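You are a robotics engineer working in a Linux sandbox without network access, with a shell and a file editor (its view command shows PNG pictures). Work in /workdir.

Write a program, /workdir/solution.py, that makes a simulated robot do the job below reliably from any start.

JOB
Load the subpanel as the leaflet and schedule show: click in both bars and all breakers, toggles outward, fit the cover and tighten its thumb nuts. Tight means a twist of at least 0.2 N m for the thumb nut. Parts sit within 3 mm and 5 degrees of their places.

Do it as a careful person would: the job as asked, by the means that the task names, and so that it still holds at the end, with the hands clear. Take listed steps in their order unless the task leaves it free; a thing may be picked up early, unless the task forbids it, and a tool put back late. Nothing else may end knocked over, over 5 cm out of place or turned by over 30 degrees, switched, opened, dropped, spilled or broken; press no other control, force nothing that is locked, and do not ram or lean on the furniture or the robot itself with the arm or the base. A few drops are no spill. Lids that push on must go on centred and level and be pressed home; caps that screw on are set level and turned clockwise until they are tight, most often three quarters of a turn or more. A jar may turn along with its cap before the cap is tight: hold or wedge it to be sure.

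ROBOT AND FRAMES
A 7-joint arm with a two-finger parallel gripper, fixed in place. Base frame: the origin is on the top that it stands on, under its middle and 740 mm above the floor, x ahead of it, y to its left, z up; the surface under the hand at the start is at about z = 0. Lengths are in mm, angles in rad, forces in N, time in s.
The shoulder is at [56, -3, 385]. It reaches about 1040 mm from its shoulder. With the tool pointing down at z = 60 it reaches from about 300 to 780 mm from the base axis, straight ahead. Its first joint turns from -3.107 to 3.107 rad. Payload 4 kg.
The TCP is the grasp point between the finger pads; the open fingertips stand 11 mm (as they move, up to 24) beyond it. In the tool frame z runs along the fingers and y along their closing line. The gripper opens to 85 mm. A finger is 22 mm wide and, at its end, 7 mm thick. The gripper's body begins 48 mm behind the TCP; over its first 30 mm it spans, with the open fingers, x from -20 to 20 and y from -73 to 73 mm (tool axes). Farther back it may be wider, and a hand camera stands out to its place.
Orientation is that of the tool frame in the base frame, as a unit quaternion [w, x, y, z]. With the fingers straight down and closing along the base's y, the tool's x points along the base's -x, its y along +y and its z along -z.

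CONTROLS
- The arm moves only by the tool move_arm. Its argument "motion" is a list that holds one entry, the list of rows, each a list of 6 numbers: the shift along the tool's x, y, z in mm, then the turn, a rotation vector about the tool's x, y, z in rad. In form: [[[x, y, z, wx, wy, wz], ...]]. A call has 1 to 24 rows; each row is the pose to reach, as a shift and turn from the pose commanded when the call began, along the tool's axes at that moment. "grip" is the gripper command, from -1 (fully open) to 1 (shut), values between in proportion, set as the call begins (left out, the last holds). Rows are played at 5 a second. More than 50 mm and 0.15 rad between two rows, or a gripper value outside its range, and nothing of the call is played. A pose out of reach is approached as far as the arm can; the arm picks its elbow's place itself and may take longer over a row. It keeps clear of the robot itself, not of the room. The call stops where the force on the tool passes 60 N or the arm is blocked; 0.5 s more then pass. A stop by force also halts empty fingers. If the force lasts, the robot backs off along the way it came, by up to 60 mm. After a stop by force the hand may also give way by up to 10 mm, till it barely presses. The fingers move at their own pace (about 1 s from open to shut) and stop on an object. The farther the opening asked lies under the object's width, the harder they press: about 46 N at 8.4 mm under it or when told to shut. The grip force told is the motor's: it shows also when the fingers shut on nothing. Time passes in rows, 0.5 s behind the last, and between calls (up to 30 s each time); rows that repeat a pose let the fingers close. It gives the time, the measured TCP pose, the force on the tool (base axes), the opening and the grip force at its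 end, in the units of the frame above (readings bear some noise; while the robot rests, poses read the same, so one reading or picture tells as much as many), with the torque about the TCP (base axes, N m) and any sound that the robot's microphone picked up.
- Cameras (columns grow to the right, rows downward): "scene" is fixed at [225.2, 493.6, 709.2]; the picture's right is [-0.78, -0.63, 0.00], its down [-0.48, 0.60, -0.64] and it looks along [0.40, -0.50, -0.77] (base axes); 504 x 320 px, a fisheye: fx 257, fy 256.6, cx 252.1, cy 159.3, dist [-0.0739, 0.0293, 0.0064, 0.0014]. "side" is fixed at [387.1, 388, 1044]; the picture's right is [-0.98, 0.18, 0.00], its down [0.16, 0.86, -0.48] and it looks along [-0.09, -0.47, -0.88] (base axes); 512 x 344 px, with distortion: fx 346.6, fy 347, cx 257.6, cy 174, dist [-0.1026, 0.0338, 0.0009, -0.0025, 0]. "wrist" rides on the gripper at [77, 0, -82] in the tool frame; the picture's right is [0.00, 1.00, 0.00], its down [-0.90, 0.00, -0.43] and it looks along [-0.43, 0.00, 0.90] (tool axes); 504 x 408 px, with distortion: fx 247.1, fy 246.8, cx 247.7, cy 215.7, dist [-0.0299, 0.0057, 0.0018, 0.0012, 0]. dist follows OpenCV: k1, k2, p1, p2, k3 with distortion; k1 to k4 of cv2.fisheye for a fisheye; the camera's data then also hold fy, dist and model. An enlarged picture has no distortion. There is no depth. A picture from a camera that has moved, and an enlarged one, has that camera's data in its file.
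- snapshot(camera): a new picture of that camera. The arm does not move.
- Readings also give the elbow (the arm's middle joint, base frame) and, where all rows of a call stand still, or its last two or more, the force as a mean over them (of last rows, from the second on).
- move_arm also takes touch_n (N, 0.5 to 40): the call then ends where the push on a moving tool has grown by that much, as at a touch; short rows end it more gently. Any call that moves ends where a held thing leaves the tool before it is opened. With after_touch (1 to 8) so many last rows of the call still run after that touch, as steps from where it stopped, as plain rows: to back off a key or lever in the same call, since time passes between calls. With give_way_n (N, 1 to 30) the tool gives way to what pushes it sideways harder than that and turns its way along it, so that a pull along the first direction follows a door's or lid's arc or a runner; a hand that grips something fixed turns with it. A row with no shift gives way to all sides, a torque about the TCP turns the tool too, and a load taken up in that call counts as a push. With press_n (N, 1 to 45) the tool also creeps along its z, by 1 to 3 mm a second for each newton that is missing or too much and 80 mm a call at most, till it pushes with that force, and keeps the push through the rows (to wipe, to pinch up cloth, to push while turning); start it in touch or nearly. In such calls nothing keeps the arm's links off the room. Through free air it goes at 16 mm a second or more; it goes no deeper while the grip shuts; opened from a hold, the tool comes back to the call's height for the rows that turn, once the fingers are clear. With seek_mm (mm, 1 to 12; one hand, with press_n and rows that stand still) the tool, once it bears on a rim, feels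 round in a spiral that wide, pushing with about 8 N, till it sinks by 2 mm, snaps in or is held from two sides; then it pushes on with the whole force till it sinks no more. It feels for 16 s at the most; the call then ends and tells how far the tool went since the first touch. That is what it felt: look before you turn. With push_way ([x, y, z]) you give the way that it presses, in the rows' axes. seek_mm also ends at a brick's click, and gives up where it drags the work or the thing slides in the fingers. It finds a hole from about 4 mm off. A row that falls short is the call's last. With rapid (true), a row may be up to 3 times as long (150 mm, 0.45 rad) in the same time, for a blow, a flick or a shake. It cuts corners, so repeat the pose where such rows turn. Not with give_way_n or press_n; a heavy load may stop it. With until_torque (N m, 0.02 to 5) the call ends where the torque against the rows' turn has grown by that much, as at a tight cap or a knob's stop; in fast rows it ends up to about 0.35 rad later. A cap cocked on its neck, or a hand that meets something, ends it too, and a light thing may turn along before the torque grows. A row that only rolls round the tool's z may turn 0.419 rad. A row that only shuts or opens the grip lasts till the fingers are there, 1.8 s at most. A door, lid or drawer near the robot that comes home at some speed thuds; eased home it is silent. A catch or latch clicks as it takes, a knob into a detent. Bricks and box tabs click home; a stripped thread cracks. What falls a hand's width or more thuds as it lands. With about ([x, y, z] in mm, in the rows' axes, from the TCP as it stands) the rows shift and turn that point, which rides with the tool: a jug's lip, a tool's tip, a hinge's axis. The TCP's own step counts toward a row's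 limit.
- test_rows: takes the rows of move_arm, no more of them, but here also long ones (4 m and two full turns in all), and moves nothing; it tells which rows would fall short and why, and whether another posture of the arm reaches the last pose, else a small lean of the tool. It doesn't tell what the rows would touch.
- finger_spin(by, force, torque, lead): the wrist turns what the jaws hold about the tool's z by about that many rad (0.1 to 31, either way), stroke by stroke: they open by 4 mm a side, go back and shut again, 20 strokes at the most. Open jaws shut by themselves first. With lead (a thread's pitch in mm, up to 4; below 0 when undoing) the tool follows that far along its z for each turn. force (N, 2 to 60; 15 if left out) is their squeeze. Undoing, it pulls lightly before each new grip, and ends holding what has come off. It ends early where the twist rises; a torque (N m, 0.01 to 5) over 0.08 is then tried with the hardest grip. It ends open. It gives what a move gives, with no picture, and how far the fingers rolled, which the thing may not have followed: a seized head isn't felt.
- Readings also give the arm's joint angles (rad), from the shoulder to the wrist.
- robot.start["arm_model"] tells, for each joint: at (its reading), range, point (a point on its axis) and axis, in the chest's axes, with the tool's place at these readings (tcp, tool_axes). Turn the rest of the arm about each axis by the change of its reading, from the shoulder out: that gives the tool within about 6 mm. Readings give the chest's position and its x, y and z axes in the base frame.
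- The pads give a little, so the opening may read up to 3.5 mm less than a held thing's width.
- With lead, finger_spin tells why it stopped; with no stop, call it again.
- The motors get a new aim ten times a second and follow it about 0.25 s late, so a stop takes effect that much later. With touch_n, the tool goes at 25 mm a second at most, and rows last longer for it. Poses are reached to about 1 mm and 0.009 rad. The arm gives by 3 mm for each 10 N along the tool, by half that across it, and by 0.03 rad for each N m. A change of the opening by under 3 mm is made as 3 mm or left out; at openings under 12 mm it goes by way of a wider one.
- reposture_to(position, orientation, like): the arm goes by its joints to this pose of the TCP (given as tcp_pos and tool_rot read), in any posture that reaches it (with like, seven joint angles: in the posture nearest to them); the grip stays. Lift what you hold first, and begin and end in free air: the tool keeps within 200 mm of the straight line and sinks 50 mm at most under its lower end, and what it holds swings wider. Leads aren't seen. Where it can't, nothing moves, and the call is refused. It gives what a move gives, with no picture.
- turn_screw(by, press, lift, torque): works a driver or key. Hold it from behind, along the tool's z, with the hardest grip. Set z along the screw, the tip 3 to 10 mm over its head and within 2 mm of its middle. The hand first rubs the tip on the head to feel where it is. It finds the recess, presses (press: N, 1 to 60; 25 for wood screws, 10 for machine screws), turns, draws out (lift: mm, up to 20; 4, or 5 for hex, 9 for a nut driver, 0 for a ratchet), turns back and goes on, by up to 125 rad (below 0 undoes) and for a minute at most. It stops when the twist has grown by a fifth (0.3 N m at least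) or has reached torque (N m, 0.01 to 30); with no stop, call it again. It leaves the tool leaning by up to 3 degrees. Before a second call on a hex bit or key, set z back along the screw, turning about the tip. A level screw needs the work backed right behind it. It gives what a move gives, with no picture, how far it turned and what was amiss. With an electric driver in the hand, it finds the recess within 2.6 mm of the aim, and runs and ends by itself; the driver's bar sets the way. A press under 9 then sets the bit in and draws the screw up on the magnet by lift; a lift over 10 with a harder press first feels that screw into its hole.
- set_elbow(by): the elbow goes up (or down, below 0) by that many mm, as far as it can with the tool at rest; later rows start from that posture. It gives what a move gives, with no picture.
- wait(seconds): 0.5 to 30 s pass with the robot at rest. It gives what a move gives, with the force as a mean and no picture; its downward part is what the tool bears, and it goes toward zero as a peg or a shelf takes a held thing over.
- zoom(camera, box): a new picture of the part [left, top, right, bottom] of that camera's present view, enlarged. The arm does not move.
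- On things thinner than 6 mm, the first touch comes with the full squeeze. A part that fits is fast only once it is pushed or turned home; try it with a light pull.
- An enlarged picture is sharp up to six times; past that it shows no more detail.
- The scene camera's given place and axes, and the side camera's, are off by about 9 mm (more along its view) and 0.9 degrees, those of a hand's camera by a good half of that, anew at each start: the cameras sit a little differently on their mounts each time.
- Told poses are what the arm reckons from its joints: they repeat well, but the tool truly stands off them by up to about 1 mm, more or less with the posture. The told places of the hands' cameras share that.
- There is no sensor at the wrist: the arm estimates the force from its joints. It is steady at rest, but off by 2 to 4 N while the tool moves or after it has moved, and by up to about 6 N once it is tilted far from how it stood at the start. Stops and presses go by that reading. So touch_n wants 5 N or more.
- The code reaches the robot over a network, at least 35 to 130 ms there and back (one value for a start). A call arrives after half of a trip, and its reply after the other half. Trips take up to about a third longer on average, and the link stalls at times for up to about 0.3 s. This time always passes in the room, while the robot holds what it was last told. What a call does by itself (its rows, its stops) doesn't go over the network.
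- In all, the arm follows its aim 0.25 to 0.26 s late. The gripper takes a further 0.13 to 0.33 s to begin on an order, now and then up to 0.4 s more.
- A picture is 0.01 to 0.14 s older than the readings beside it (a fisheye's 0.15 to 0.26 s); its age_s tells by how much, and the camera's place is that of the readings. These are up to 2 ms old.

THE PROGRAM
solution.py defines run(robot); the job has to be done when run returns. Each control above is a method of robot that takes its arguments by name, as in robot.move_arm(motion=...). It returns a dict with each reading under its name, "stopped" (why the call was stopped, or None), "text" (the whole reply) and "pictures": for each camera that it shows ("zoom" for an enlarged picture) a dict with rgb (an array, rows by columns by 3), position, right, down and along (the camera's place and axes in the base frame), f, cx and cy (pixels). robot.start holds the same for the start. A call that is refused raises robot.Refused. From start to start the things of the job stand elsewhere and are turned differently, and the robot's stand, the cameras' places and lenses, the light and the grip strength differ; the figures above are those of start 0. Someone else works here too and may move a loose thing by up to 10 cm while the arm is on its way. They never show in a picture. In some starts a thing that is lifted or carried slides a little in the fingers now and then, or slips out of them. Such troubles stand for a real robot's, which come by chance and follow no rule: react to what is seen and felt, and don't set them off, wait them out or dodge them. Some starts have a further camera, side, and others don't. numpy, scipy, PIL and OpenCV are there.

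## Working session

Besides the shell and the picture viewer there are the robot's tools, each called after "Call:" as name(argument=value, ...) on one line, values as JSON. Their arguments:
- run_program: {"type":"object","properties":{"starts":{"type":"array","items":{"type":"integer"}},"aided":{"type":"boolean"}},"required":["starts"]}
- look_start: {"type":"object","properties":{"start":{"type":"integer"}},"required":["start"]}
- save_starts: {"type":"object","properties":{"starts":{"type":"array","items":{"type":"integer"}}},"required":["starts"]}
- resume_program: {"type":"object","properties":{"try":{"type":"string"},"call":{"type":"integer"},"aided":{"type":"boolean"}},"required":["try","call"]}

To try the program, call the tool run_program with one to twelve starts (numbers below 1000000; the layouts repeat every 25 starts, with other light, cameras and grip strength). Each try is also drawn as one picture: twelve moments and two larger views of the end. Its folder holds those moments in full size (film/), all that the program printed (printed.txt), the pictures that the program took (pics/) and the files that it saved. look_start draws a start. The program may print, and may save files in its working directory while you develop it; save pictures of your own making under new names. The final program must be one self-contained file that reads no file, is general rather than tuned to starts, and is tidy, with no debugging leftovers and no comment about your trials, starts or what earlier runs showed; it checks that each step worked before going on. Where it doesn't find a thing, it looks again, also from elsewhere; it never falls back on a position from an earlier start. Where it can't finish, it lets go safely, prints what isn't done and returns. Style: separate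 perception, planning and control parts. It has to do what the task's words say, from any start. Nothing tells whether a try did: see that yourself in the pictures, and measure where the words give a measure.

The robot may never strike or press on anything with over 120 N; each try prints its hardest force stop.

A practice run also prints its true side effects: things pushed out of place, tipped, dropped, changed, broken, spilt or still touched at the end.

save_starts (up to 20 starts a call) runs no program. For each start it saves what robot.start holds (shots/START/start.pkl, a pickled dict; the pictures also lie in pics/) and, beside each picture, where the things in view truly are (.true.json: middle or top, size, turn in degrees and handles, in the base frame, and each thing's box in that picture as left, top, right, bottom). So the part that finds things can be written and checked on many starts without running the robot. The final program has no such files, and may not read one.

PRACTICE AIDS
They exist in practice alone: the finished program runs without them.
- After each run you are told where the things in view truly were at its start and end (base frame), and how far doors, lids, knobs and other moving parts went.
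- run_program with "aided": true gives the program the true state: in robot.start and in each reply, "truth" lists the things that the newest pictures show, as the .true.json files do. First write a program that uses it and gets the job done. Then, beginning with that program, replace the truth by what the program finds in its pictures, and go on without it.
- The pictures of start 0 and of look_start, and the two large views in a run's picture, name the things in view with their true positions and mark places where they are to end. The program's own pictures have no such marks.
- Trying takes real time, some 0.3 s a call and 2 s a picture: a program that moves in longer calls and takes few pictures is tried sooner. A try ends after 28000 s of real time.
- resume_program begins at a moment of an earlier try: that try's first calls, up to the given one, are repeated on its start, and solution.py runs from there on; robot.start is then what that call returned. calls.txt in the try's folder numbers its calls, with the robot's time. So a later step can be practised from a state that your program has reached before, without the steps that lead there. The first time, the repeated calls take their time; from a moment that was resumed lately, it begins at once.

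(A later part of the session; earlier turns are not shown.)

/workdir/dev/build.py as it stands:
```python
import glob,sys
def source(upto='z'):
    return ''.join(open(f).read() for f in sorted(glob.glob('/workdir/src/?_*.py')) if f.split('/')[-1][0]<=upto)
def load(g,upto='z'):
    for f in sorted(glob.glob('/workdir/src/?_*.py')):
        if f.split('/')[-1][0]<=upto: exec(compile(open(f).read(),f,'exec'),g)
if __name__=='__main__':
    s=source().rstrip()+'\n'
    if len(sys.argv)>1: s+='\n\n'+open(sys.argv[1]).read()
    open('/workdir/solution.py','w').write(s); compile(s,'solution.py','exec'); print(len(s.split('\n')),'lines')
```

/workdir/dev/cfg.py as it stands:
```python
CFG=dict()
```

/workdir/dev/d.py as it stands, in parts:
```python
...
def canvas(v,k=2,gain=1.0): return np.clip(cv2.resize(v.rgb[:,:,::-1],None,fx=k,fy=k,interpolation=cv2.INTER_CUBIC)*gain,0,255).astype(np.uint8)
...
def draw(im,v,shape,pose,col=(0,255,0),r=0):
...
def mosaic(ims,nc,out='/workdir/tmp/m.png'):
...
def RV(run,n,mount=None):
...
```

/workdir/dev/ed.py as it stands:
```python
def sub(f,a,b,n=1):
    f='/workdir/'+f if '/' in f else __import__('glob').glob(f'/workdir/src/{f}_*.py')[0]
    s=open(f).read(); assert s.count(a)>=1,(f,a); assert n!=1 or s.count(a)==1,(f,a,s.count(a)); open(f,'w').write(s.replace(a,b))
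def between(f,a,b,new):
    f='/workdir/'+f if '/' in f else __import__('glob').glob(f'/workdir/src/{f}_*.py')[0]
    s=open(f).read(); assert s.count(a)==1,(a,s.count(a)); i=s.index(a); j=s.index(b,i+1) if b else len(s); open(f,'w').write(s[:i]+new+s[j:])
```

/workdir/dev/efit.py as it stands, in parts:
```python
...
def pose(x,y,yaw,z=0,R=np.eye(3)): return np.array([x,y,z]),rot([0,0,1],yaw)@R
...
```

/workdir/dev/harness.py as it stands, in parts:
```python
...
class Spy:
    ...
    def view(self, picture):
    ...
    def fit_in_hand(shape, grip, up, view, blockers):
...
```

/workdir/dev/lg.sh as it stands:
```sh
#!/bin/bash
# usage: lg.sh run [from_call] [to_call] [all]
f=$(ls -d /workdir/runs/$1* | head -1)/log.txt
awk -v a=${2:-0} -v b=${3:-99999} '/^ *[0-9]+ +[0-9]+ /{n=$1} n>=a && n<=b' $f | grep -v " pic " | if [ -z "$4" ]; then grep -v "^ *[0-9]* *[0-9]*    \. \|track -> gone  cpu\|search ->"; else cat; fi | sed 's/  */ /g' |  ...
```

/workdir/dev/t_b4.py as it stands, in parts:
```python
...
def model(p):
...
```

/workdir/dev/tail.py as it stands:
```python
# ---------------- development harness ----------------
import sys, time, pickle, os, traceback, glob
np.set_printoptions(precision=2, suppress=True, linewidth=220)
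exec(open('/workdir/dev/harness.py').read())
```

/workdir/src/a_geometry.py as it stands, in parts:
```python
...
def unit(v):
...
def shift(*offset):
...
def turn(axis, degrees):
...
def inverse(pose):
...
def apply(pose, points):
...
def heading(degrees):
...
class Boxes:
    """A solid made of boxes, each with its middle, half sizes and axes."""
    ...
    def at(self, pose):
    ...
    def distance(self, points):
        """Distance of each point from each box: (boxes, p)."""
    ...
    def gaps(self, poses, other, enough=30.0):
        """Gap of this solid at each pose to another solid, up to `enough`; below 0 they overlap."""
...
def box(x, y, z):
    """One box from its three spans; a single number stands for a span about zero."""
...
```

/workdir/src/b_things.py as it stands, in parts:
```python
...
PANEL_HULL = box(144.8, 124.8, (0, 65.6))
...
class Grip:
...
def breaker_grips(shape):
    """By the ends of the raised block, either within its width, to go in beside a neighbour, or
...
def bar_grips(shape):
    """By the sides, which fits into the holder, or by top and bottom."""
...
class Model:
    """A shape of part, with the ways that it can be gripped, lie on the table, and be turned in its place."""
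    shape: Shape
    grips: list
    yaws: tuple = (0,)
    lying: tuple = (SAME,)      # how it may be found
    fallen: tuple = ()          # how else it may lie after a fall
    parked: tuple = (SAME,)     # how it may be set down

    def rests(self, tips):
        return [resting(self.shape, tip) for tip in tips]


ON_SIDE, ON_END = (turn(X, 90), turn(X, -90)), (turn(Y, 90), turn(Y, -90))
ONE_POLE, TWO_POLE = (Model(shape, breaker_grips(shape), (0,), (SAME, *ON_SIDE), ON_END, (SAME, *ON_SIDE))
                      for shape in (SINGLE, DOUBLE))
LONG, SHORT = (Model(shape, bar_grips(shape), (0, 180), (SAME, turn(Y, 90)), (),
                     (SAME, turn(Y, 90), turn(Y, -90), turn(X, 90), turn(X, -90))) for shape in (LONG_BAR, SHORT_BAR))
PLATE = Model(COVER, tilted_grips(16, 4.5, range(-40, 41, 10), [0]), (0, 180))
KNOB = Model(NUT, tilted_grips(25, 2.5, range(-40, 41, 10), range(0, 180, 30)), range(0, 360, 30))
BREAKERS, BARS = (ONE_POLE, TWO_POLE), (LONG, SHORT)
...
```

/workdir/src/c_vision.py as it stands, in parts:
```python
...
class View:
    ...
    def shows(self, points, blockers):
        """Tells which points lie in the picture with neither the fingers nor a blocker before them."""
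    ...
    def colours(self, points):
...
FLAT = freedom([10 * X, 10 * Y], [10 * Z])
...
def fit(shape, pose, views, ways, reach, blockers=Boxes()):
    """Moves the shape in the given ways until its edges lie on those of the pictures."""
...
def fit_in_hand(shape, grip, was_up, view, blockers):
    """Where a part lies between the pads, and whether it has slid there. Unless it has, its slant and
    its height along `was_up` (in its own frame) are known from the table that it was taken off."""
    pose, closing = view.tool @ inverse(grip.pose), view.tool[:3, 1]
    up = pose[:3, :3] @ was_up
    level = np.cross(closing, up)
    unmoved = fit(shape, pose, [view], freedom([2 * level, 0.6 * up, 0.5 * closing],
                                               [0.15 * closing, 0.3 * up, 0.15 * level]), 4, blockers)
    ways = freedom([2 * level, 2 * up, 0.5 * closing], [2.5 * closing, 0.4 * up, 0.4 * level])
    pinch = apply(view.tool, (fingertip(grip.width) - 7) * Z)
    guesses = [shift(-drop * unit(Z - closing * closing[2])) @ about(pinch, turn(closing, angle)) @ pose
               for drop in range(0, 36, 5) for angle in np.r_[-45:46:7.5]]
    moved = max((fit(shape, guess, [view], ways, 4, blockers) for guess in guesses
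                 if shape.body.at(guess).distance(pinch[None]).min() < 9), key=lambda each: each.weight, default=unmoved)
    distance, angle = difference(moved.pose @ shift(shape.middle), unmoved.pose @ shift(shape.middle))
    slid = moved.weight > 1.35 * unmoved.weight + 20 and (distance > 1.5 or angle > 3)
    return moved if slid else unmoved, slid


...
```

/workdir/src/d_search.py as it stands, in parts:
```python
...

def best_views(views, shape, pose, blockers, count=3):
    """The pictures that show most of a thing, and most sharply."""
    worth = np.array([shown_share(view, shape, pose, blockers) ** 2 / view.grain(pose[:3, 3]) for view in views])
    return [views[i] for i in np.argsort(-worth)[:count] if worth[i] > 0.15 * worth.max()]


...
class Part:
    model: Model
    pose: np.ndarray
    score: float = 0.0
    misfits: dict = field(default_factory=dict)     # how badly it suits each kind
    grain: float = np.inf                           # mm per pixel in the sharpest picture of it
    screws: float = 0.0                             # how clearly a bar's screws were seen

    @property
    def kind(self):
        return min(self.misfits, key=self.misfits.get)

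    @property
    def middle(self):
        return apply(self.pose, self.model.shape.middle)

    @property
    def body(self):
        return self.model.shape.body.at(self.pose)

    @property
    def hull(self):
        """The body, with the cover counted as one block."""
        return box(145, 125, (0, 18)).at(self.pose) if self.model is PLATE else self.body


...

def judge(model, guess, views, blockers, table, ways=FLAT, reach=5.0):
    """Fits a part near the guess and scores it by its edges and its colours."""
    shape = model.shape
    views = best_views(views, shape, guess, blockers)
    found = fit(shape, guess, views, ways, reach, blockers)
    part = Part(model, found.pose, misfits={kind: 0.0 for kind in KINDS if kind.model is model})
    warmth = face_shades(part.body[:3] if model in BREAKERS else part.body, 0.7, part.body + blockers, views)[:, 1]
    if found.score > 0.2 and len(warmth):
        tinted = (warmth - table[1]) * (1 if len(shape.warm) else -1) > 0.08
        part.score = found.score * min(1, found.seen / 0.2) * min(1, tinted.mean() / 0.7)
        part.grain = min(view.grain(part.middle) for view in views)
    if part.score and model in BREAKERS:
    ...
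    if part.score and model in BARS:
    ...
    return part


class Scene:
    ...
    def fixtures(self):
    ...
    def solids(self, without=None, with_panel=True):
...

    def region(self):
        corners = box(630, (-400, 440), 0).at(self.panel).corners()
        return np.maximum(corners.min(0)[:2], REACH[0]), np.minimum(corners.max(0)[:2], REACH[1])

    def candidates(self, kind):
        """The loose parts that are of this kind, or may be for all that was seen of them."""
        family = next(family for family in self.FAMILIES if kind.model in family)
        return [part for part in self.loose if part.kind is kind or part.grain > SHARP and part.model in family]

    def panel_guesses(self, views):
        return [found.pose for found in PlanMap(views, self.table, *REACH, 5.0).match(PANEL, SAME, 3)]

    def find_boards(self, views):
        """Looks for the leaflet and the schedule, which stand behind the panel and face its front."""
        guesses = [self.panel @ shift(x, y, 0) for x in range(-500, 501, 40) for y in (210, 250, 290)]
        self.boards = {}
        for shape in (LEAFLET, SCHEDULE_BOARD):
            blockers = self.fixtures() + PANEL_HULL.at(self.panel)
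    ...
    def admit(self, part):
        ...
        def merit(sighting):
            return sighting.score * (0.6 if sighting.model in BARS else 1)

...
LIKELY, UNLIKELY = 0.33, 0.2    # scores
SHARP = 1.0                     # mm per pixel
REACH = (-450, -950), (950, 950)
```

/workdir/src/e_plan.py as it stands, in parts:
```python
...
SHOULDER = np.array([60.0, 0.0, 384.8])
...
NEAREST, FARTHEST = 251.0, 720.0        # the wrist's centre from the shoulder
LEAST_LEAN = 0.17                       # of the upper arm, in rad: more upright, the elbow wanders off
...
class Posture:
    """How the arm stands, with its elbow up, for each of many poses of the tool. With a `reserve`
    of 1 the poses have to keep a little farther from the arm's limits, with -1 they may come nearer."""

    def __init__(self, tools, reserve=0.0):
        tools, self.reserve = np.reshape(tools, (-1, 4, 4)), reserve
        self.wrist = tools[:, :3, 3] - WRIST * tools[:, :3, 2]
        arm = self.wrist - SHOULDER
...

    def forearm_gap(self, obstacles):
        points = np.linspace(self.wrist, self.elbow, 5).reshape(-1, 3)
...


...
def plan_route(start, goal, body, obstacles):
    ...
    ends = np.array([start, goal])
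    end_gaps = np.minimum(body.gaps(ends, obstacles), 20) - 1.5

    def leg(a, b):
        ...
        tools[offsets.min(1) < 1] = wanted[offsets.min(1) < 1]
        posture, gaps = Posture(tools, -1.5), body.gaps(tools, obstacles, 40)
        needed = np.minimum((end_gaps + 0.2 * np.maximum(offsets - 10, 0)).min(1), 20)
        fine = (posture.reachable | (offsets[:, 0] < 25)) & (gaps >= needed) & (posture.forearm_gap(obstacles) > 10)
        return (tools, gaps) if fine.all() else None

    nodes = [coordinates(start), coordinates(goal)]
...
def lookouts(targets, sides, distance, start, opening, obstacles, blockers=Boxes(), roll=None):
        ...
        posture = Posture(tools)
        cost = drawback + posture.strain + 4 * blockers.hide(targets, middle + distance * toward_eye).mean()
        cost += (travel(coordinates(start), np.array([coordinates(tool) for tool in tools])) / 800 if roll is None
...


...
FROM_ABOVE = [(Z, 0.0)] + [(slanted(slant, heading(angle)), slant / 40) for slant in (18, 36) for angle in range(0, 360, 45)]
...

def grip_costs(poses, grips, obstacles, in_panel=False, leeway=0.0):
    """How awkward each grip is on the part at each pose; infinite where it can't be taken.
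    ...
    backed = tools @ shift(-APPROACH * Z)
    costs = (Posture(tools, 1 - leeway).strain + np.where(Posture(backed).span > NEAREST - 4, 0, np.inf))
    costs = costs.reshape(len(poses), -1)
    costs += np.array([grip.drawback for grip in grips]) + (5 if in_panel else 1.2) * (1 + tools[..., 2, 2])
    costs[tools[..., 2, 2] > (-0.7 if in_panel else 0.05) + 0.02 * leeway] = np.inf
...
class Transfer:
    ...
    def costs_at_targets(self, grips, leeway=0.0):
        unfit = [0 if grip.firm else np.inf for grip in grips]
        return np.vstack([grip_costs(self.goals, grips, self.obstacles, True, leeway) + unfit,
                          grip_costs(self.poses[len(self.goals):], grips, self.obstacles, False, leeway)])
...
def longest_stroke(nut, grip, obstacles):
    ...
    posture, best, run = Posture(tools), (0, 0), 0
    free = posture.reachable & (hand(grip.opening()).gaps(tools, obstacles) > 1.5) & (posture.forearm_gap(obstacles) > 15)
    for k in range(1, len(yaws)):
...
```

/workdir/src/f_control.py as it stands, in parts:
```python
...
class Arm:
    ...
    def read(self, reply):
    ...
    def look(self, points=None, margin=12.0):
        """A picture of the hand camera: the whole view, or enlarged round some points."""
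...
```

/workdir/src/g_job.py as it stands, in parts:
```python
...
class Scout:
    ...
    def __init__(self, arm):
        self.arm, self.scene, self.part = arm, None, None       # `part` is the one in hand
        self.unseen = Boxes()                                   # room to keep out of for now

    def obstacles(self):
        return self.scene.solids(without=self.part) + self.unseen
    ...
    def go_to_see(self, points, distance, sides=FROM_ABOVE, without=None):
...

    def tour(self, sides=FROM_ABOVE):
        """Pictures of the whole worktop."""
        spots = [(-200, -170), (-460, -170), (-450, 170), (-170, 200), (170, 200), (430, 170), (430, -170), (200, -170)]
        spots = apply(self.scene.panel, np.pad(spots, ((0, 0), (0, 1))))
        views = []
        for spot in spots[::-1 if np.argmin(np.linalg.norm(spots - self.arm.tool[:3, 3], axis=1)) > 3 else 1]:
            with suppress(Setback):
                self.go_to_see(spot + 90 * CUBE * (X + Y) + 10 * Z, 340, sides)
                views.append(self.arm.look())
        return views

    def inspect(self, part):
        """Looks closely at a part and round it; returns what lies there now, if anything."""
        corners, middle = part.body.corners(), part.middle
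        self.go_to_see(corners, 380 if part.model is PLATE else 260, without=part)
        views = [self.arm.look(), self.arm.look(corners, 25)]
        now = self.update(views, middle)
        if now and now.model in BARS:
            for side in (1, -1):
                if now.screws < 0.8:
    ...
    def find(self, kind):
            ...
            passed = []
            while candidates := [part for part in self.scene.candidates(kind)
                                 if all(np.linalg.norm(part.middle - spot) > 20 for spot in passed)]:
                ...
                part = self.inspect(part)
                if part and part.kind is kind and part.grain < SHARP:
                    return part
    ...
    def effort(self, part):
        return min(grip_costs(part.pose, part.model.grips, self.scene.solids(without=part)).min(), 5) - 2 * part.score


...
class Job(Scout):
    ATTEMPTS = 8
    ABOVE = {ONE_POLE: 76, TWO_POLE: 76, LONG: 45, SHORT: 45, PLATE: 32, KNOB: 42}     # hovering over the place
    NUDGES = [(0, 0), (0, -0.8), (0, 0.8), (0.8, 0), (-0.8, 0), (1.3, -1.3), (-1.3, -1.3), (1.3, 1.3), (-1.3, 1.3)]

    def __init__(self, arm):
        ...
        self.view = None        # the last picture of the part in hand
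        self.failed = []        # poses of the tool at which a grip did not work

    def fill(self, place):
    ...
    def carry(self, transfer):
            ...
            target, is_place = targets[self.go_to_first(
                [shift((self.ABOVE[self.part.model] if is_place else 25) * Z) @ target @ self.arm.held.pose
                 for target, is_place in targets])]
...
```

View /workdir/tmp/m.png

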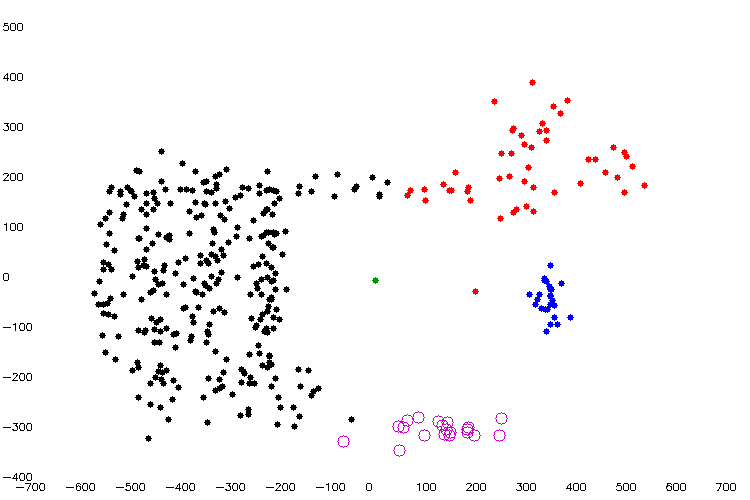

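```bash
cd /workdir && dev/lg.sh 026_start1 | grep "=====" | awk '{print $1,$2,$5}' | tr '\n' ';'; echo; dev/lg.sh 026_start1 600 790 | grep -v "fit take\|set_down" | cut -c1-130; dev/lg.sh 026_start0 47 56 | grep -v "^<" | uniq -c
```

```text
46 86 0;92 182 1;195 342 2;228 398 3;267 466 4;311 544 5;360 629 6;402 705 7;455 796 8;497 872 9;551 963 10;610 1071 11;651 1143 12;771 1349 13;809 1417 14;
 600 1056 in_hand s=0.58 seen=0.45 w=282 [ 0.9 0.4 0.1 -0. 0. 0. ] 
 600 1056 carry -> place=True tilt=8 cpu=1.0
 600 1056 install 
 600 1056 fit install s=0.69 seen=0.11 [-0.2 0.6 0.3 -0. 0.1 -0.1]
 607 1068 let_go snaps=11 pops=0
 610 1071 fill ===== 11 range breaker right column, place 4
 610 1071 inspect <range bre [323 590 25] +y s=0.61 g=1.1 mis=0.12/1.97>
 613 1076 inspect -> <range bre [324 592 25] +y s=0.76 g=0.4 mis=0.14/1.83> cpu=3.9
 613 1076 pick_up <range bre [324 592 25] +y s=0.76 g=0.4 mis=0.14/1.83>
 622 1092 pick_up -> w=42 tilt=0 cpu=0.1
 625 1099 in_hand s=0.61 seen=0.40 w=449 [ 1.1 -0.3 0. 0. 0.3 -0. ] 
 625 1099 carry -> place=False tilt=0 cpu=1.3
 627 1104 let_go snaps=11 pops=0
 629 1107 pick_up <range bre [305 439 25] +y s=0.76 g=0.4 mis=0.14/1.83>
 637 1121 pick_up -> w=42 tilt=75 cpu=0.1
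 640 1127 in_hand s=0.65 seen=0.43 w=377 [ 1.7 0.5 -0.4 0. 0.1 0. ] 
 640 1127 carry -> place=True tilt=15 cpu=1.5
 640 1127 install 
 640 1127 fit install s=0.66 seen=0.11 [-0. 0.1 0.5 -0. 0.1 -0. ]
 648 1139 let_go snaps=12 pops=0
 651 1143 fill ===== 12 arc fault breaker right column, place 5
 651 1143 inspect <arc fault [229 258 12] +y s=0.76 g=0.4 mis=0.09/0.60>
 655 1151 inspect -> <arc fault [228 258 12] +y s=0.74 g=0.3 mis=0.18/0.69> cpu=1.2
 655 1151 pick_up <arc fault [228 258 12] +y s=0.74 g=0.3 mis=0.18/0.69>
 663 1164 pick_up -> w=42 tilt=15 cpu=0.1
 665 1167 in_hand s=0.68 seen=0.45 w=540 [ 0.9 0.3 -0.3 0. 0.2 -0. ] 
 665 1167 carry -> place=False tilt=15 cpu=0.9
 667 1171 let_go snaps=12 pops=0
 669 1174 pick_up <arc fault [345 399 12] +y s=0.74 g=0.3 mis=0.18/0.69>
 677 1186 pick_up -> w=42 tilt=30 cpu=0.1
 680 1193 in_hand s=0.70 seen=0.31 w=321 [ 0.9 0.1 -0.5 0. 0.3 0. ] 
 680 1193 carry -> place=False tilt=60 cpu=0.5
 682 1197 let_go snaps=12 pops=0
 684 1199 pick_up <arc fault [325 379 34] +z s=0.74 g=0.3 mis=0.18/0.69>
 691 1210 pick_up -> w=42 tilt=15 cpu=0.1
 694 1217 in_hand s=0.65 seen=0.46 w=401 [1.3 1. 0.1 3.8 0.5 0.1] SLID
 696 1223 in_hand s=0.69 seen=0.45 w=435 [ 0.1 -1. 0.4 -4.3 -0. 0.2] SLID
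 698 1225 in_hand s=0.67 seen=0.45 w=396 [ 0. -0.1 -0.2 0. -0. 0.1] 
 698 1225 carry -> place=False tilt=15 cpu=2.8
 700 1230 let_go snaps=12 pops=0
 702 1232 pick_up <arc fault [305 359 34] +z s=0.74 g=0.3 mis=0.18/0.69>
 709 1241 pick_up -> w=42 tilt=15 cpu=0.1
 711 1246 in_hand s=0.65 seen=0.45 w=386 [ 1.4 1. -0.1 4.1 0.4 0.1] SLID
 713 1252 in_hand s=0.56 seen=0.45 w=308 [ 0. 0.1 0.3 -0. 0. 0. ] 
 713 1252 carry -> place=False tilt=19 cpu=1.9
 715 1256 let_go snaps=12 pops=0
 717 1259 pick_up <arc fault [284 339 34] +z s=0.74 g=0.3 mis=0.18/0.69>
 724 1268 pick_up -> w=42 tilt=15 cpu=0.1
 726 1273 in_hand s=0.64 seen=0.45 w=387 [1.3 0.6 0. 4.3 0.4 0.1] SLID
 728 1278 in_hand s=0.55 seen=0.45 w=279 [ 0.1 -0.2 -0.1 -0. 0. 0.1] 
 728 1278 carry -> place=False tilt=19 cpu=2.0
 730 1283 let_go snaps=12 pops=0
 732 1286 SETBACK it could not be turned the right way
 732 1286 PRINT arc fault breaker, right column, place 5: it could not be turned the right way; trying again
 732 1286 recover 
 732 1286 inspect <arc fault [284 339 34] +z s=0.74 g=0.3 mis=0.18/0.69>
 735 1289 inspect -> <arc fault [283 337 34] +z s=0.64 g=0.3 mis=0.60/0.80> cpu=1.8
 735 1289 pick_up <arc fault [283 337 34] +z s=0.64 g=0.3 mis=0.60/0.80>
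 742 1301 pick_up -> w=42 tilt=15 cpu=0.1
 744 1306 in_hand s=0.66 seen=0.45 w=406 [ 1.4 -0.1 -0.2 3.5 0.2 -0.1] SLID
 746 1312 in_hand s=0.58 seen=0.45 w=314 [ 0.1 0.3 0.2 0. -0. -0.1] 
 746 1312 carry -> place=False tilt=18 cpu=1.9
 748 1317 let_go snaps=12 pops=0
 750 1320 pick_up <arc fault [284 339 34] +z s=0.64 g=0.3 mis=0.60/0.80>
 758 1329 pick_up -> w=42 tilt=15 cpu=0.1
 760 1334 in_hand s=0.65 seen=0.43 w=355 [ 1.3 -0.5 0.2 0.1 -0. 0. ] 
 760 1334 carry -> place=True tilt=15 cpu=0.9
 760 1334 install 
 760 1334 fit install s=0.69 seen=0.10 [-0.8 -0.4 0.4 0. 0.1 0.2]
 768 1346 let_go snaps=13 pops=0
 771 1349 fill ===== 13 20 A breaker right column, place 6
 771 1349 inspect <20 A brea [469 268 12] +y s=0.58 g=0.4 mis=0.40/0.77>
 774 1352 inspect -> <20 A brea [467 267 12] +y s=0.71 g=0.4 mis=0.17/1.45> cpu=1.2
 774 1352 pick_up <20 A brea [467 267 12] +y s=0.71 g=0.4 mis=0.17/1.45>
 782 1367 pick_up -> w=42 tilt=15 cpu=0.1
 785 1374 in_hand s=0.68 seen=0.26 w=318 [-0.8 -0.1 -1.7 -0. -0.1 0. ] 
 785 1374 carry -> place=False tilt=75 cpu=0.6
 787 1378 let_go snaps=13 pops=0
 789 1380 pick_up <20 A brea [423 340 34] +z s=0.71 g=0.4 mis=0.17/1.45>
      1  47 83 survey -> 2 boards
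      1  47 83 fill ===== 0 neutral bar left holder
      1  47 83 inspect <neutral b [ 152 -708 7] -x s=0.60 g=1.5 scr=0.0>
      1  51 96 SETBACK the hand cannot get there
      1  55 108 inspect -> <neutral b [ 150 -708 7] +x s=0.68 g=0.3 scr=0.7> cpu=4.9
      1  55 108 pick_up <neutral b [ 150 -708 7] +x s=0.68 g=0.3 scr=0.7>
```

```bash
cd /workdir && cat > dev/v_hold.py <<'EOF'
from d import *
run=sys.argv[1]; ims=[]
for n in map(int,sys.argv[2:]):
    v=RV(run,n); im=canvas(v,1.5,1.2); sh=v.part.model.shape; g=Grip(*v.d['held'])
    f,_=fit_in_hand(sh,g,v.part.pose[2,:3],v,v.scene.solids() if 0 else Boxes()); draw(im,v,sh,v.tool@inverse(g.pose),(0,0,255),1); draw(im,v,sh,f.pose,(0,255,0),1)
    t=[t for t in v.d['truth'] if np.linalg.norm(np.array(t.get('centre',[0,0,0]))-apply(f.pose,sh.middle))<40] if v.d['truth'] else []
    print(n,apply(v.tool@inverse(g.pose),sh.middle),apply(f.pose,sh.middle),round(np.degrees(np.arccos(min(1,f.pose[2,2]))),1),[(x['centre'],x['tilt']) for x in t])
    cv2.putText(im,str(n),(4,16),0,.6,(0,0,255),2); ims.append(im)
mosaic(ims,2)
EOF
python dev/v_hold.py 026_start1 694 711 744 760; dev/lg.sh 026_start1 | grep "measure_panel"
```

```text
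694 [232.12  18.16 123.63] [232.03  16.85 124.04] 0.8 [([233.0, 18.0, 124.0], 0)]
711 [230.57  17.9  122.69] [231.56  16.54 122.61] 4.2 [([232.0, 18.0, 123.0], 0)]
744 [230.98  18.48 124.05] [230.86  17.11 123.82] 3.5 [([231.0, 18.0, 124.0], 0)]
760 [230.64  18.3  124.41] [230.1   17.03 124.61] 0.2 [([232.0, 18.0, 124.0], 0)]
 27 48 measure_panel -> (True, array([ 2. , -1.1, 0.2, 0.4, 0.5, -0.7]), array([283.4, 59.2, 0. , -0. , -0. , -90.3])) cpu=1.7
```

View /workdir/tmp/m.png

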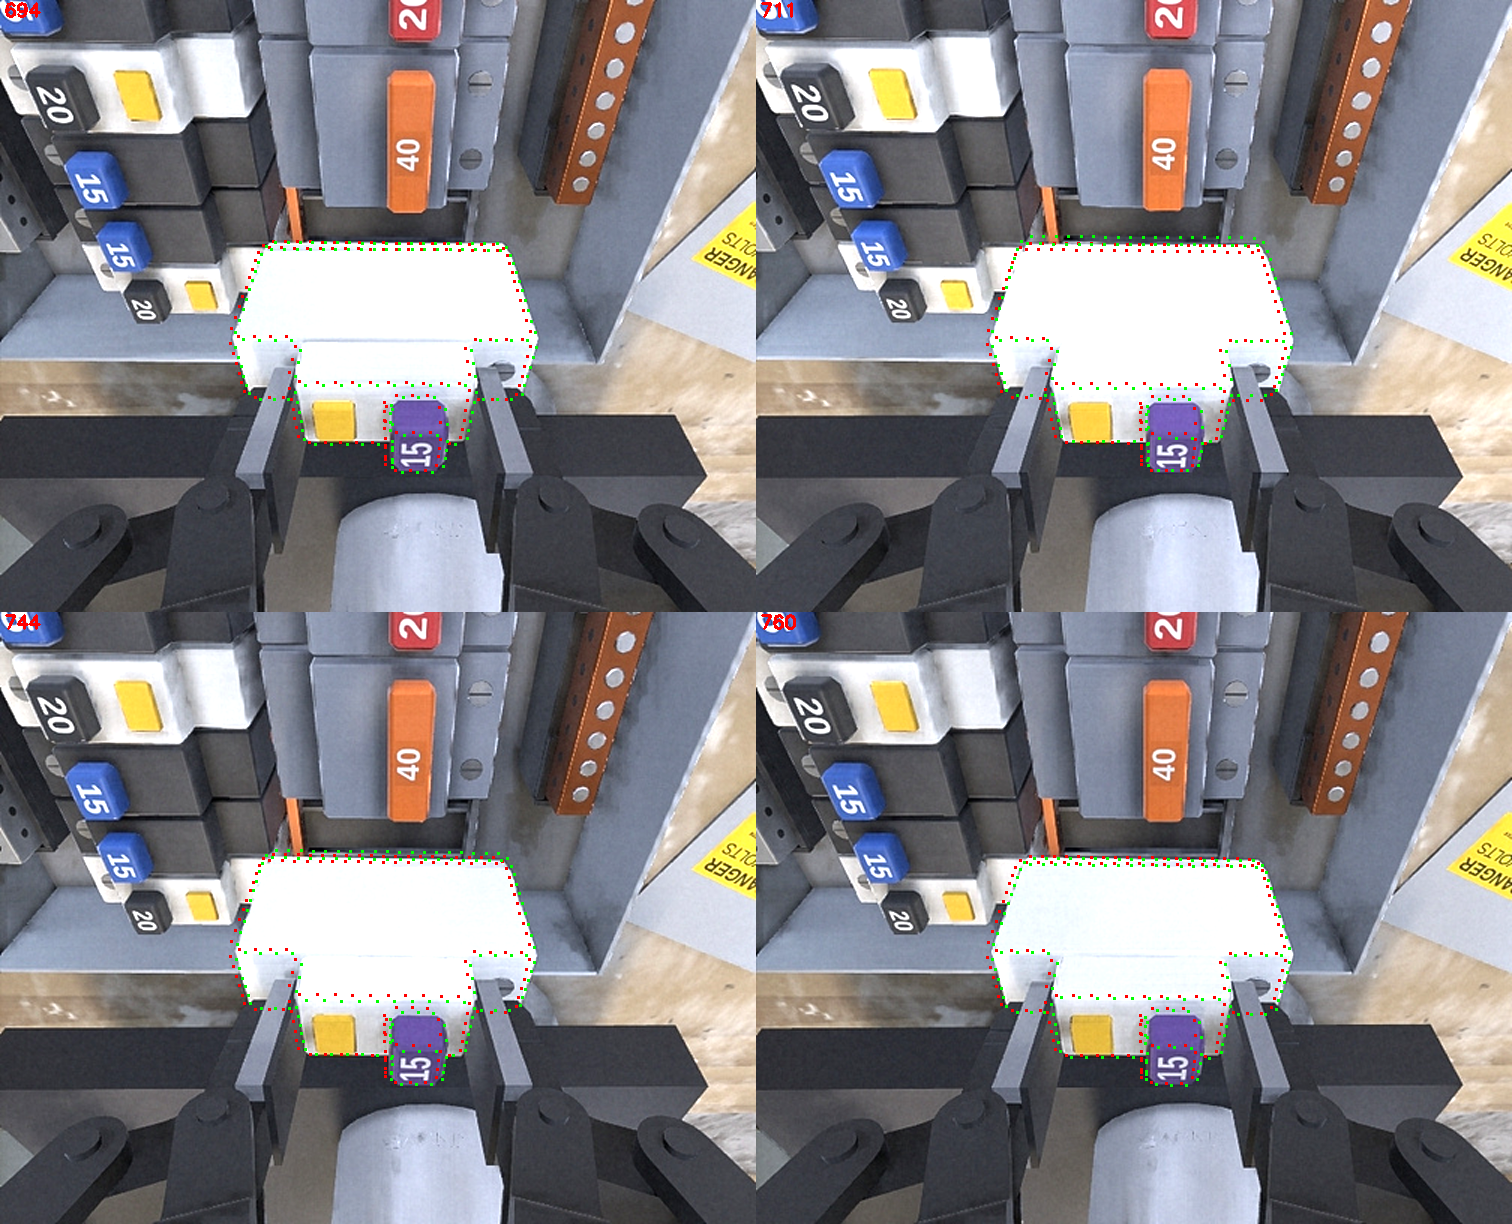

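```bash
cd /workdir && cat > /tmp/e.py <<'EOF'
exec(open('/workdir/dev/ed.py').read())
sub('c',"""    slid = moved.weight > 1.35 * unmoved.weight + 20 and (distance > 1.5 or angle > 3)
""","""    slid = moved.weight > (1.35 if distance > 3 or angle > 7 else 2.2) * unmoved.weight + 20
""")
# judge: both headings of an upright breaker
sub('d',"""def judge(model, guess, views, blockers, table, ways=FLAT, reach=5.0):
    \"\"\"Fits a part near the guess and scores it by its edges and its colours.\"\"\"
    shape = model.shape
    views = best_views(views, shape, guess, blockers)
    found = fit(shape, guess, views, ways, reach, blockers)
""","""def judge(model, guess, views, blockers, table):
    \"\"\"Fits a part near the guess. An upright breaker has the same outline either way round.\"\"\"
    views = best_views(views, model.shape, guess, blockers)
    yaws = (0, 180) if model in BREAKERS and guess[2, 2] > 0.9 else (0,)
    return max((score_part(model, guess @ turn(Z, yaw), views, blockers, table) for yaw in yaws),
               key=lambda part: part.score)


def score_part(model, guess, views, blockers, table):
    \"\"\"The part that fits near the guess, scored by its edges and its colours.\"\"\"
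    shape = model.shape
    found = fit(shape, guess, views, FLAT, 5, blockers)
""")
sub('d',"""    @property
    def middle(self):
        return apply(self.pose""","""    @property
    def sharp(self):
        return self.grain < (1.5 if self.model is PLATE else 1.0)

    @property
    def middle(self):
        return apply(self.pose""")
sub('d',"""SHARP = 1.0                     # mm per pixel
""","")
between('d',"    def region(self):","    def panel_guesses",'''    def region(self):
        corners = box(630, (-400, 440), 0).at(self.panel).corners()
        return np.maximum(corners.min(0)[:2], REACH[0]), np.minimum(corners.max(0)[:2], REACH[1])

    def ground(self):
        """Points all over the part of the worktop where something may lie within reach."""
        points = apply(self.panel, [(x, y, 10) for x in range(-600, 601, 40) for y in range(-340, 421, 40)])
        taken = (self.fixtures() + PANEL_HULL.at(self.panel)).distance(points).min(0) < 15
        return points[~taken & (np.linalg.norm((points - SHOULDER)[:, :2], axis=1) < 900)]

    def candidates(self, kind, doubtful):
        """The loose parts that are of this kind, or may be for all that was seen of them."""
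        family = next(family for family in self.FAMILIES if kind.model in family)
        return [part for part in self.loose
                if part.kind is kind or part.model in family and (doubtful or not part.sharp)]

''')
sub('d',"return sighting.score * (0.6 if sighting.model in BARS else 1)","return sighting.score * {LONG: 0.6, SHORT: 0.6, KNOB: 0.45}.get(sighting.model, 1)")
# posture room
sub('e','''    """How the arm stands, with its elbow up, for each of many poses of the tool. With a `reserve`
    of 1 the poses have to keep a little farther from the arm's limits, with -1 they may come nearer."""

    def __init__(self, tools, reserve=0.0):
        tools, self.reserve = np.reshape(tools, (-1, 4, 4)), reserve
''','''    """How the arm stands, with its elbow up, for each of many poses of the tool."""

    def __init__(self, tools):
        tools = np.reshape(tools, (-1, 4, 4))
''')
between('e',"    @property\n    def reachable","    def forearm_gap",'''    @property
    def room(self):
        """How far the arm is from the nearest of its limits, in steps of 3 mm or 0.02 rad."""
        angles = [self.lean - LEAST_LEAN, 2.6 - abs(self.swing), 1.9 - self.flex, self.tuck + 0.1 * self.flex ** 2,
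                  2.8 - abs(self.roll), 2.8 - abs(self.roll - self.wring)]
        return np.minimum(np.min(angles, axis=0) / 0.02, np.minimum(self.span - NEAREST, FARTHEST - self.span) / 3)

    def strain(self, reserve=0.0):
        """Grows toward the joints' ends; infinite where less room is left than the reserve."""
        excess = np.maximum([abs(self.roll - self.wring) - 1.5, abs(self.wring) - 0.6, NEAREST + 15 - self.span,
                             self.span - FARTHEST + 40, 0.35 - self.lean, 0.2 - self.tuck], 0)
        return np.where(self.room > reserve, [0.33, 0.5, 2e-3, 3e-4, 10, 10] @ excess ** 2, np.inf)

''')
sub('e',"""    end_gaps = np.minimum(body.gaps(ends, obstacles), 20) - 1.5
""","""    end_gaps, start_room = np.minimum(body.gaps(ends, obstacles), 20) - 1.5, Posture(start).room[0]
""")
sub('e',"""        posture, gaps = Posture(tools, -1.5), body.gaps(tools, obstacles, 40)
        needed = np.minimum((end_gaps + 0.2 * np.maximum(offsets - 10, 0)).min(1), 20)
        fine = (posture.reachable | (offsets[:, 0] < 25)) & (gaps >= needed) & (posture.forearm_gap(obstacles) > 10)
        return (tools, gaps) if fine.all() else None
""","""        posture, gaps = Posture(tools), body.gaps(tools, obstacles, 40)
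        needed = np.minimum((end_gaps + 0.2 * np.maximum(offsets - 10, 0)).min(1), 20)
        reached = (posture.room > np.minimum(start_room - 3 + offsets[:, 0] / 40, -1.5)) | (offsets[:, 0] < 25)
        return (tools, gaps) if (reached & (gaps >= needed) & (posture.forearm_gap(obstacles) > 10)).all() else None
""")
sub('e',"cost = drawback + posture.strain + 4","cost = drawback + posture.strain() + 4")
sub('e',"free = posture.reachable & (hand","free = (posture.room > 0) & (hand")
sub('e',"def grip_costs(poses, grips, obstacles, in_panel=False, leeway=0.0):","def grip_costs(poses, grips, obstacles, in_panel=False, leeway=0.0, hover=20.0):")
sub('e',"""    costs = (Posture(tools, 1 - leeway).strain + np.where(Posture(backed).span > NEAREST - 4, 0, np.inf))
    costs = costs.reshape(len(poses), -1)
""","""    room = np.minimum(Posture(backed).room, Posture(shift(hover * Z) @ tools).room)
    costs = np.where(room > -0.5 - leeway / 1.5, Posture(tools).strain(1 - leeway), np.inf).reshape(len(poses), -1)
""")
sub('e',"grip_costs(self.goals, grips, self.obstacles, True, leeway) + unfit,","grip_costs(self.goals, grips, self.obstacles, True, leeway, self.model.hover) + unfit,")
sub('b',"""    grips: list
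    yaws: tuple = (0,)
""","""    grips: list
    hover: float                # how far over its place it is held to be measured
    yaws: tuple = (0,)
""")
sub('b',"Model(shape, breaker_grips(shape), (0,),","Model(shape, breaker_grips(shape), 76, (0,),")
sub('b',"Model(shape, bar_grips(shape), (0, 180),","Model(shape, bar_grips(shape), 45, (0, 180),")
sub('b',"[0]), (0, 180))","[0]), 32, (0, 180))")
sub('b',"range(0, 180, 30)), range(0, 360, 30))","range(0, 180, 30)), 42, range(0, 360, 30))")
sub('g',"""    ABOVE = {ONE_POLE: 76, TWO_POLE: 76, LONG: 45, SHORT: 45, PLATE: 32, KNOB: 42}     # hovering over the place
""","")
sub('g',"self.ABOVE[self.part.model]","self.part.model.hover",0)
between('g',"    def tour(","    def inspect(",'''    def tour(self, sides=FROM_ABOVE):
        """Pictures that between them show the whole worktop from above."""
        unseen, views = self.scene.ground(), []
        blockers = self.scene.fixtures() + PANEL_HULL.at(self.scene.panel)
        for _ in range(18):
            apart = np.linalg.norm(unseen[:, None] - unseen, axis=2)
            gain = (apart < 170).sum(1) / (np.linalg.norm(unseen - self.arm.tool[:3, 3], axis=1) + 100)
            if not len(unseen):
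                break
            apart = apart[gain.argmax()]
            done = apart < 90
            with suppress(Setback):
                self.go_to_see(unseen[apart < 170], 340, sides)
                views.append(self.arm.look())
                done |= covered(views[-1], unseen, blockers)
            unseen = unseen[~done]
        return views

''')
sub('d',"def best_views(",'''def covered(view, points, blockers):
    """Tells round which points on the table a picture shows enough to find a part there."""
    framed = np.all([view.shows(points + 30 * heading(angle), Boxes()) for angle in range(0, 360, 90)], axis=0)
    return framed & view.shows(points, blockers) & (unit(view.eye - points)[:, 2] > 0.72)


def best_views(''')
sub('g',"self.scene.candidates(kind)","self.scene.candidates(kind, doubtful=attempt > 0)")
sub('g',"if part and part.kind is kind and part.grain < SHARP:","if part and part.kind is kind and part.sharp:")
sub('g',"""        return min(grip_costs(part.pose, part.model.grips, self.scene.solids(without=part)).min(), 5) - 2 * part.score
""","""        \"\"\"How hard a part is to take, by the room round it, how well it was seen, and earlier failures.\"\"\"
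        cramped = min(grip_costs(part.pose, part.model.grips, self.scene.solids(without=part)).min(), 5)
        failures = sum(np.linalg.norm(tool[:3, 3] - part.middle) < 50 for tool in self.failed)
        return cramped - 4 * part.score + 2 * failures
""")
sub('g',"""        self.failed = []        # poses of the tool at which a grip did not work
""","")
sub('g',"""# room to keep out of for now
""","""# room to keep out of for now
        self.failed = []                                        # poses of the tool at which a grip did not work
""")
EOF
python /tmp/e.py; grep -n "reachable\|SHARP\|\.strain" src/*.py dev/t_plan.py dev/t_fail.py; cat dev/t_plan.py dev/t_fail.py
```

```text
src/e_plan.py:157:        cost = drawback + posture.strain() + 4 * blockers.hide(targets, middle + distance * toward_eye).mean()
src/e_plan.py:199:    costs = np.where(room > -0.5 - leeway / 1.5, Posture(tools).strain(1 - leeway), np.inf).reshape(len(poses), -1)
from d import *
from t_scene import NAMES
B=pickle.load(open('tmp/big.pkl','rb'))
def truth_scene(s,flip=0):
    sc=Scene(None); sc.panel=true_pose(s,'subpanel'); sc.boards={LEAFLET:B[s]['leaf'] if s in B else sc.panel@shift(0,215,0),SCHEDULE_BOARD:sc.panel@shift(-375,272,0)}
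    for t in truth_things(s):
        if t['name'] not in NAMES: continue
        k=NAMES[t['name']]; m=k.model; r=m.rests(m.lying)[0 if t["tilt"]<45 else 1 if m in BARS else 1+flip]
        yaw=t['yaw']+(180*flip if m in BARS else 0)
        sc.loose.append(Part(m,shift(*t['centre'][:2],0)@turn(Z,yaw)@r,1,{k:0}))
    return sc
def chain(tr,pose):
    out=[]
    for i in range(5):
        g=tr.grips(pose)
        if not g: return out+['FAIL'],pose
        g=g[0]; p,last=tr.targets(g)[0]; t=lambda T:int(round(np.degrees(np.arccos(-(T@g.pose)[2,2]))))
        out.append(f"{g.width:.0f}:{t(pose)}>{t(p)}"); pose=p
        if last: return out,pose
if __name__=='__main__':
  for s in (list(map(int,sys.argv[1:])) or range(25)):
    sc=truth_scene(s); out=[]; t0=time.time()
    for pl in PLACES:
        if pl.kind is THUMB_NUT: sc.loose.append(Part(KNOB,sc.panel@shift(400,180,0),1,{THUMB_NUT:0}))
        c=[p for p in sc.loose if p.kind is pl.kind]
        if not c: out.append('-'); continue
        p=min(c,key=lambda p:grip_costs(p.pose,p.model.grips,sc.solids(p)).min()); tr=Transfer(sc,p,pl); ch,pose=chain(tr,p.pose); out.append(','.join(map(str,ch)))
        sc.loose.remove(p); p.pose=tr.goals[0]; sc.fitted.append(p)
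    print(s,round(time.time()-t0),' '.join(out))
from t_plan import *
def plot(sc,part,tag):
    im=np.full((400,400,3),255,np.uint8); c=apply(inverse(sc.panel),part.middle)
    for B,col in((sc.solids(part),(0,0,0)),(part.body,(0,0,255))):
        for C in B.at(inverse(sc.panel)).corners().reshape(-1,8,3):
            P=((C[:,:2]-c[:2])*[1,-1]+200).astype(np.int32); cv2.polylines(im,[cv2.convexHull(P)],True,col,1)
    b=(apply(inverse(sc.panel),SHOULDER)[:2]-c[:2])*[1,-1]; cv2.arrowedLine(im,(200,200),tuple((200+unit(b)*150).astype(int)),(0,200,0),1); cv2.putText(im,f'{tag} r={np.linalg.norm(b):.0f} z={c[2]:.0f}',(4,16),0,.6,(255,0,0),2); im[-1]=0; im[:,-1]=0
    return im
ims=[]
for s in (list(map(int,sys.argv[1:])) or range(25)):
    sc=truth_scene(s)
    for pl in PLACES[:-2]:
        c=[p for p in sc.loose if p.kind is pl.kind]
        if not c: print(s,'none',pl.kind.name); continue
        k=[grip_costs(p.pose,p.model.grips,sc.solids(p)).min() for p in c]; p=c[int(np.argmin(k))]
        if np.isinf(min(k)): ims.append(plot(sc,p,f'{s} {pl.kind.name[:7]}'))
        sc.loose.remove(p); p.pose=sc.panel@pl.pose; sc.fitted.append(p)
print(len(ims)); mosaic(ims,5)
```

```bash
cd /workdir && echo "CFG=dict(resume=('026_start1',14))" > dev/cfg.py; python dev/build.py dev/tail.py; python -c "
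import pickle; print(pickle.load(open('runs/026_start1/state14.pkl','rb'))['calls'])"; sed -n 808,811p runs/026_start1/calls.txt | cut -c1-150; (nohup python dev/t_plan.py > tmp/plan.txt 2>&1 &)
```

```text
1927 lines
809
808 1416.0 s move_arm
809 1417.2 s move_arm
810 1422.5 s move_arm
811 1424.3 s set_elbow
```

Call:
resume_program(try="026_start1", call=809, aided=true)

```text
start 1: the program ran to its end; ended at 1478 s after 26 calls; force stops 0; side effects: none; picture: runs/027_start1/film.png
truly, at the start (base frame, mm): subpanel middle [283.0, 60.0, 42.0], turned -91.0 degrees; panel cover middle [187.0, -303.0, 9.0], turned -116.0 degrees; neutral bar middle [472.0, -81.0, 7.0], turned 0.0 degrees; ground bar middle [672.0, -261.0, 7.0], turned 152.0 degrees; dryer breaker middle [309.0, 483.0, 25.0], turned 42.0 degrees; fifteen amp breaker middle [363.0, 352.0, 12.0], turned 92.0 degrees; ground fault breaker middle [81.0, 314.0, 12.0], turned 136.0 degrees; fifteen amp breaker middle [492.0, 176.0, 12.0], turned -88.0 degrees; fifteen amp breaker middle [186.0, 522.0, 12.0], turned 74.0 degrees; ground fault breaker middle [480.0, 373.0, 12.0], turned 79.0 degrees; twenty amp breaker middle [468.0, 268.0, 12.0], turned 9.0 degrees; arc fault breaker middle [224.0, 362.0, 12.0], turned -45.0 degrees; twenty amp breaker middle [432.0, 500.0, 12.0], turned 106.0 degrees; range breaker middle [324.0, 592.0, 25.0], turned -22.0 degrees; arc fault breaker middle [228.0, 258.0, 12.0], turned 9.0 degrees; twenty amp breaker middle [488.0, 61.0, 12.0], turned 138.0 degrees
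truly, at the end (base frame, mm): subpanel middle [284.0, 60.0, 42.0], turned -91.0 degrees; panel cover middle [187.0, -303.0, 9.0], turned -116.0 degrees; neutral bar middle [285.0, 173.0, 47.0], turned 89.0 degrees; ground bar middle [282.0, -53.0, 47.0], turned -91.0 degrees; dryer breaker middle [348.0, 100.0, 48.0], turned -90.0 degrees; fifteen amp breaker middle [233.0, 102.0, 48.0], turned -91.0 degrees; ground fault breaker middle [284.0, 101.0, 48.0], turned -91.0 degrees; fifteen amp breaker middle [259.0, 102.0, 48.0], turned -91.0 degrees; fifteen amp breaker middle [310.0, 101.0, 48.0], turned -91.0 degrees; ground fault breaker middle [208.0, 102.0, 48.0], turned -91.0 degrees; twenty amp breaker middle [207.0, 19.0, 48.0], turned -91.0 degrees; arc fault breaker middle [334.0, 18.0, 48.0], turned -91.0 degrees; twenty amp breaker middle [359.0, 17.0, 48.0], turned -91.0 degrees; range breaker middle [270.0, 18.0, 48.0], turned -91.0 degrees; arc fault breaker middle [232.0, 19.0, 48.0], turned -91.0 degrees; twenty amp breaker middle [308.0, 18.0, 48.0], turned -91.0 degrees
cover, on the studs: there is no room for the fingers; trying again
cover, on the studs: there is no room for the fingers; trying again
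cover, on the studs: there is no room for the fingers; trying again
cover, on the studs: there is no room for the fingers; trying again
cover, on the studs: there is no room for the fingers; trying again
cover, on the studs: there is no room for the fingers; trying again
cover, on the studs: there is no room for the fingers; trying again
cover, on the studs: there is no room for the fingers; trying again
Stopped: the cover would not go to its place. Not done: cover (on the studs); thumb nut (back stud); thumb nut (front stud)
step 14 t=1478 real=88
```

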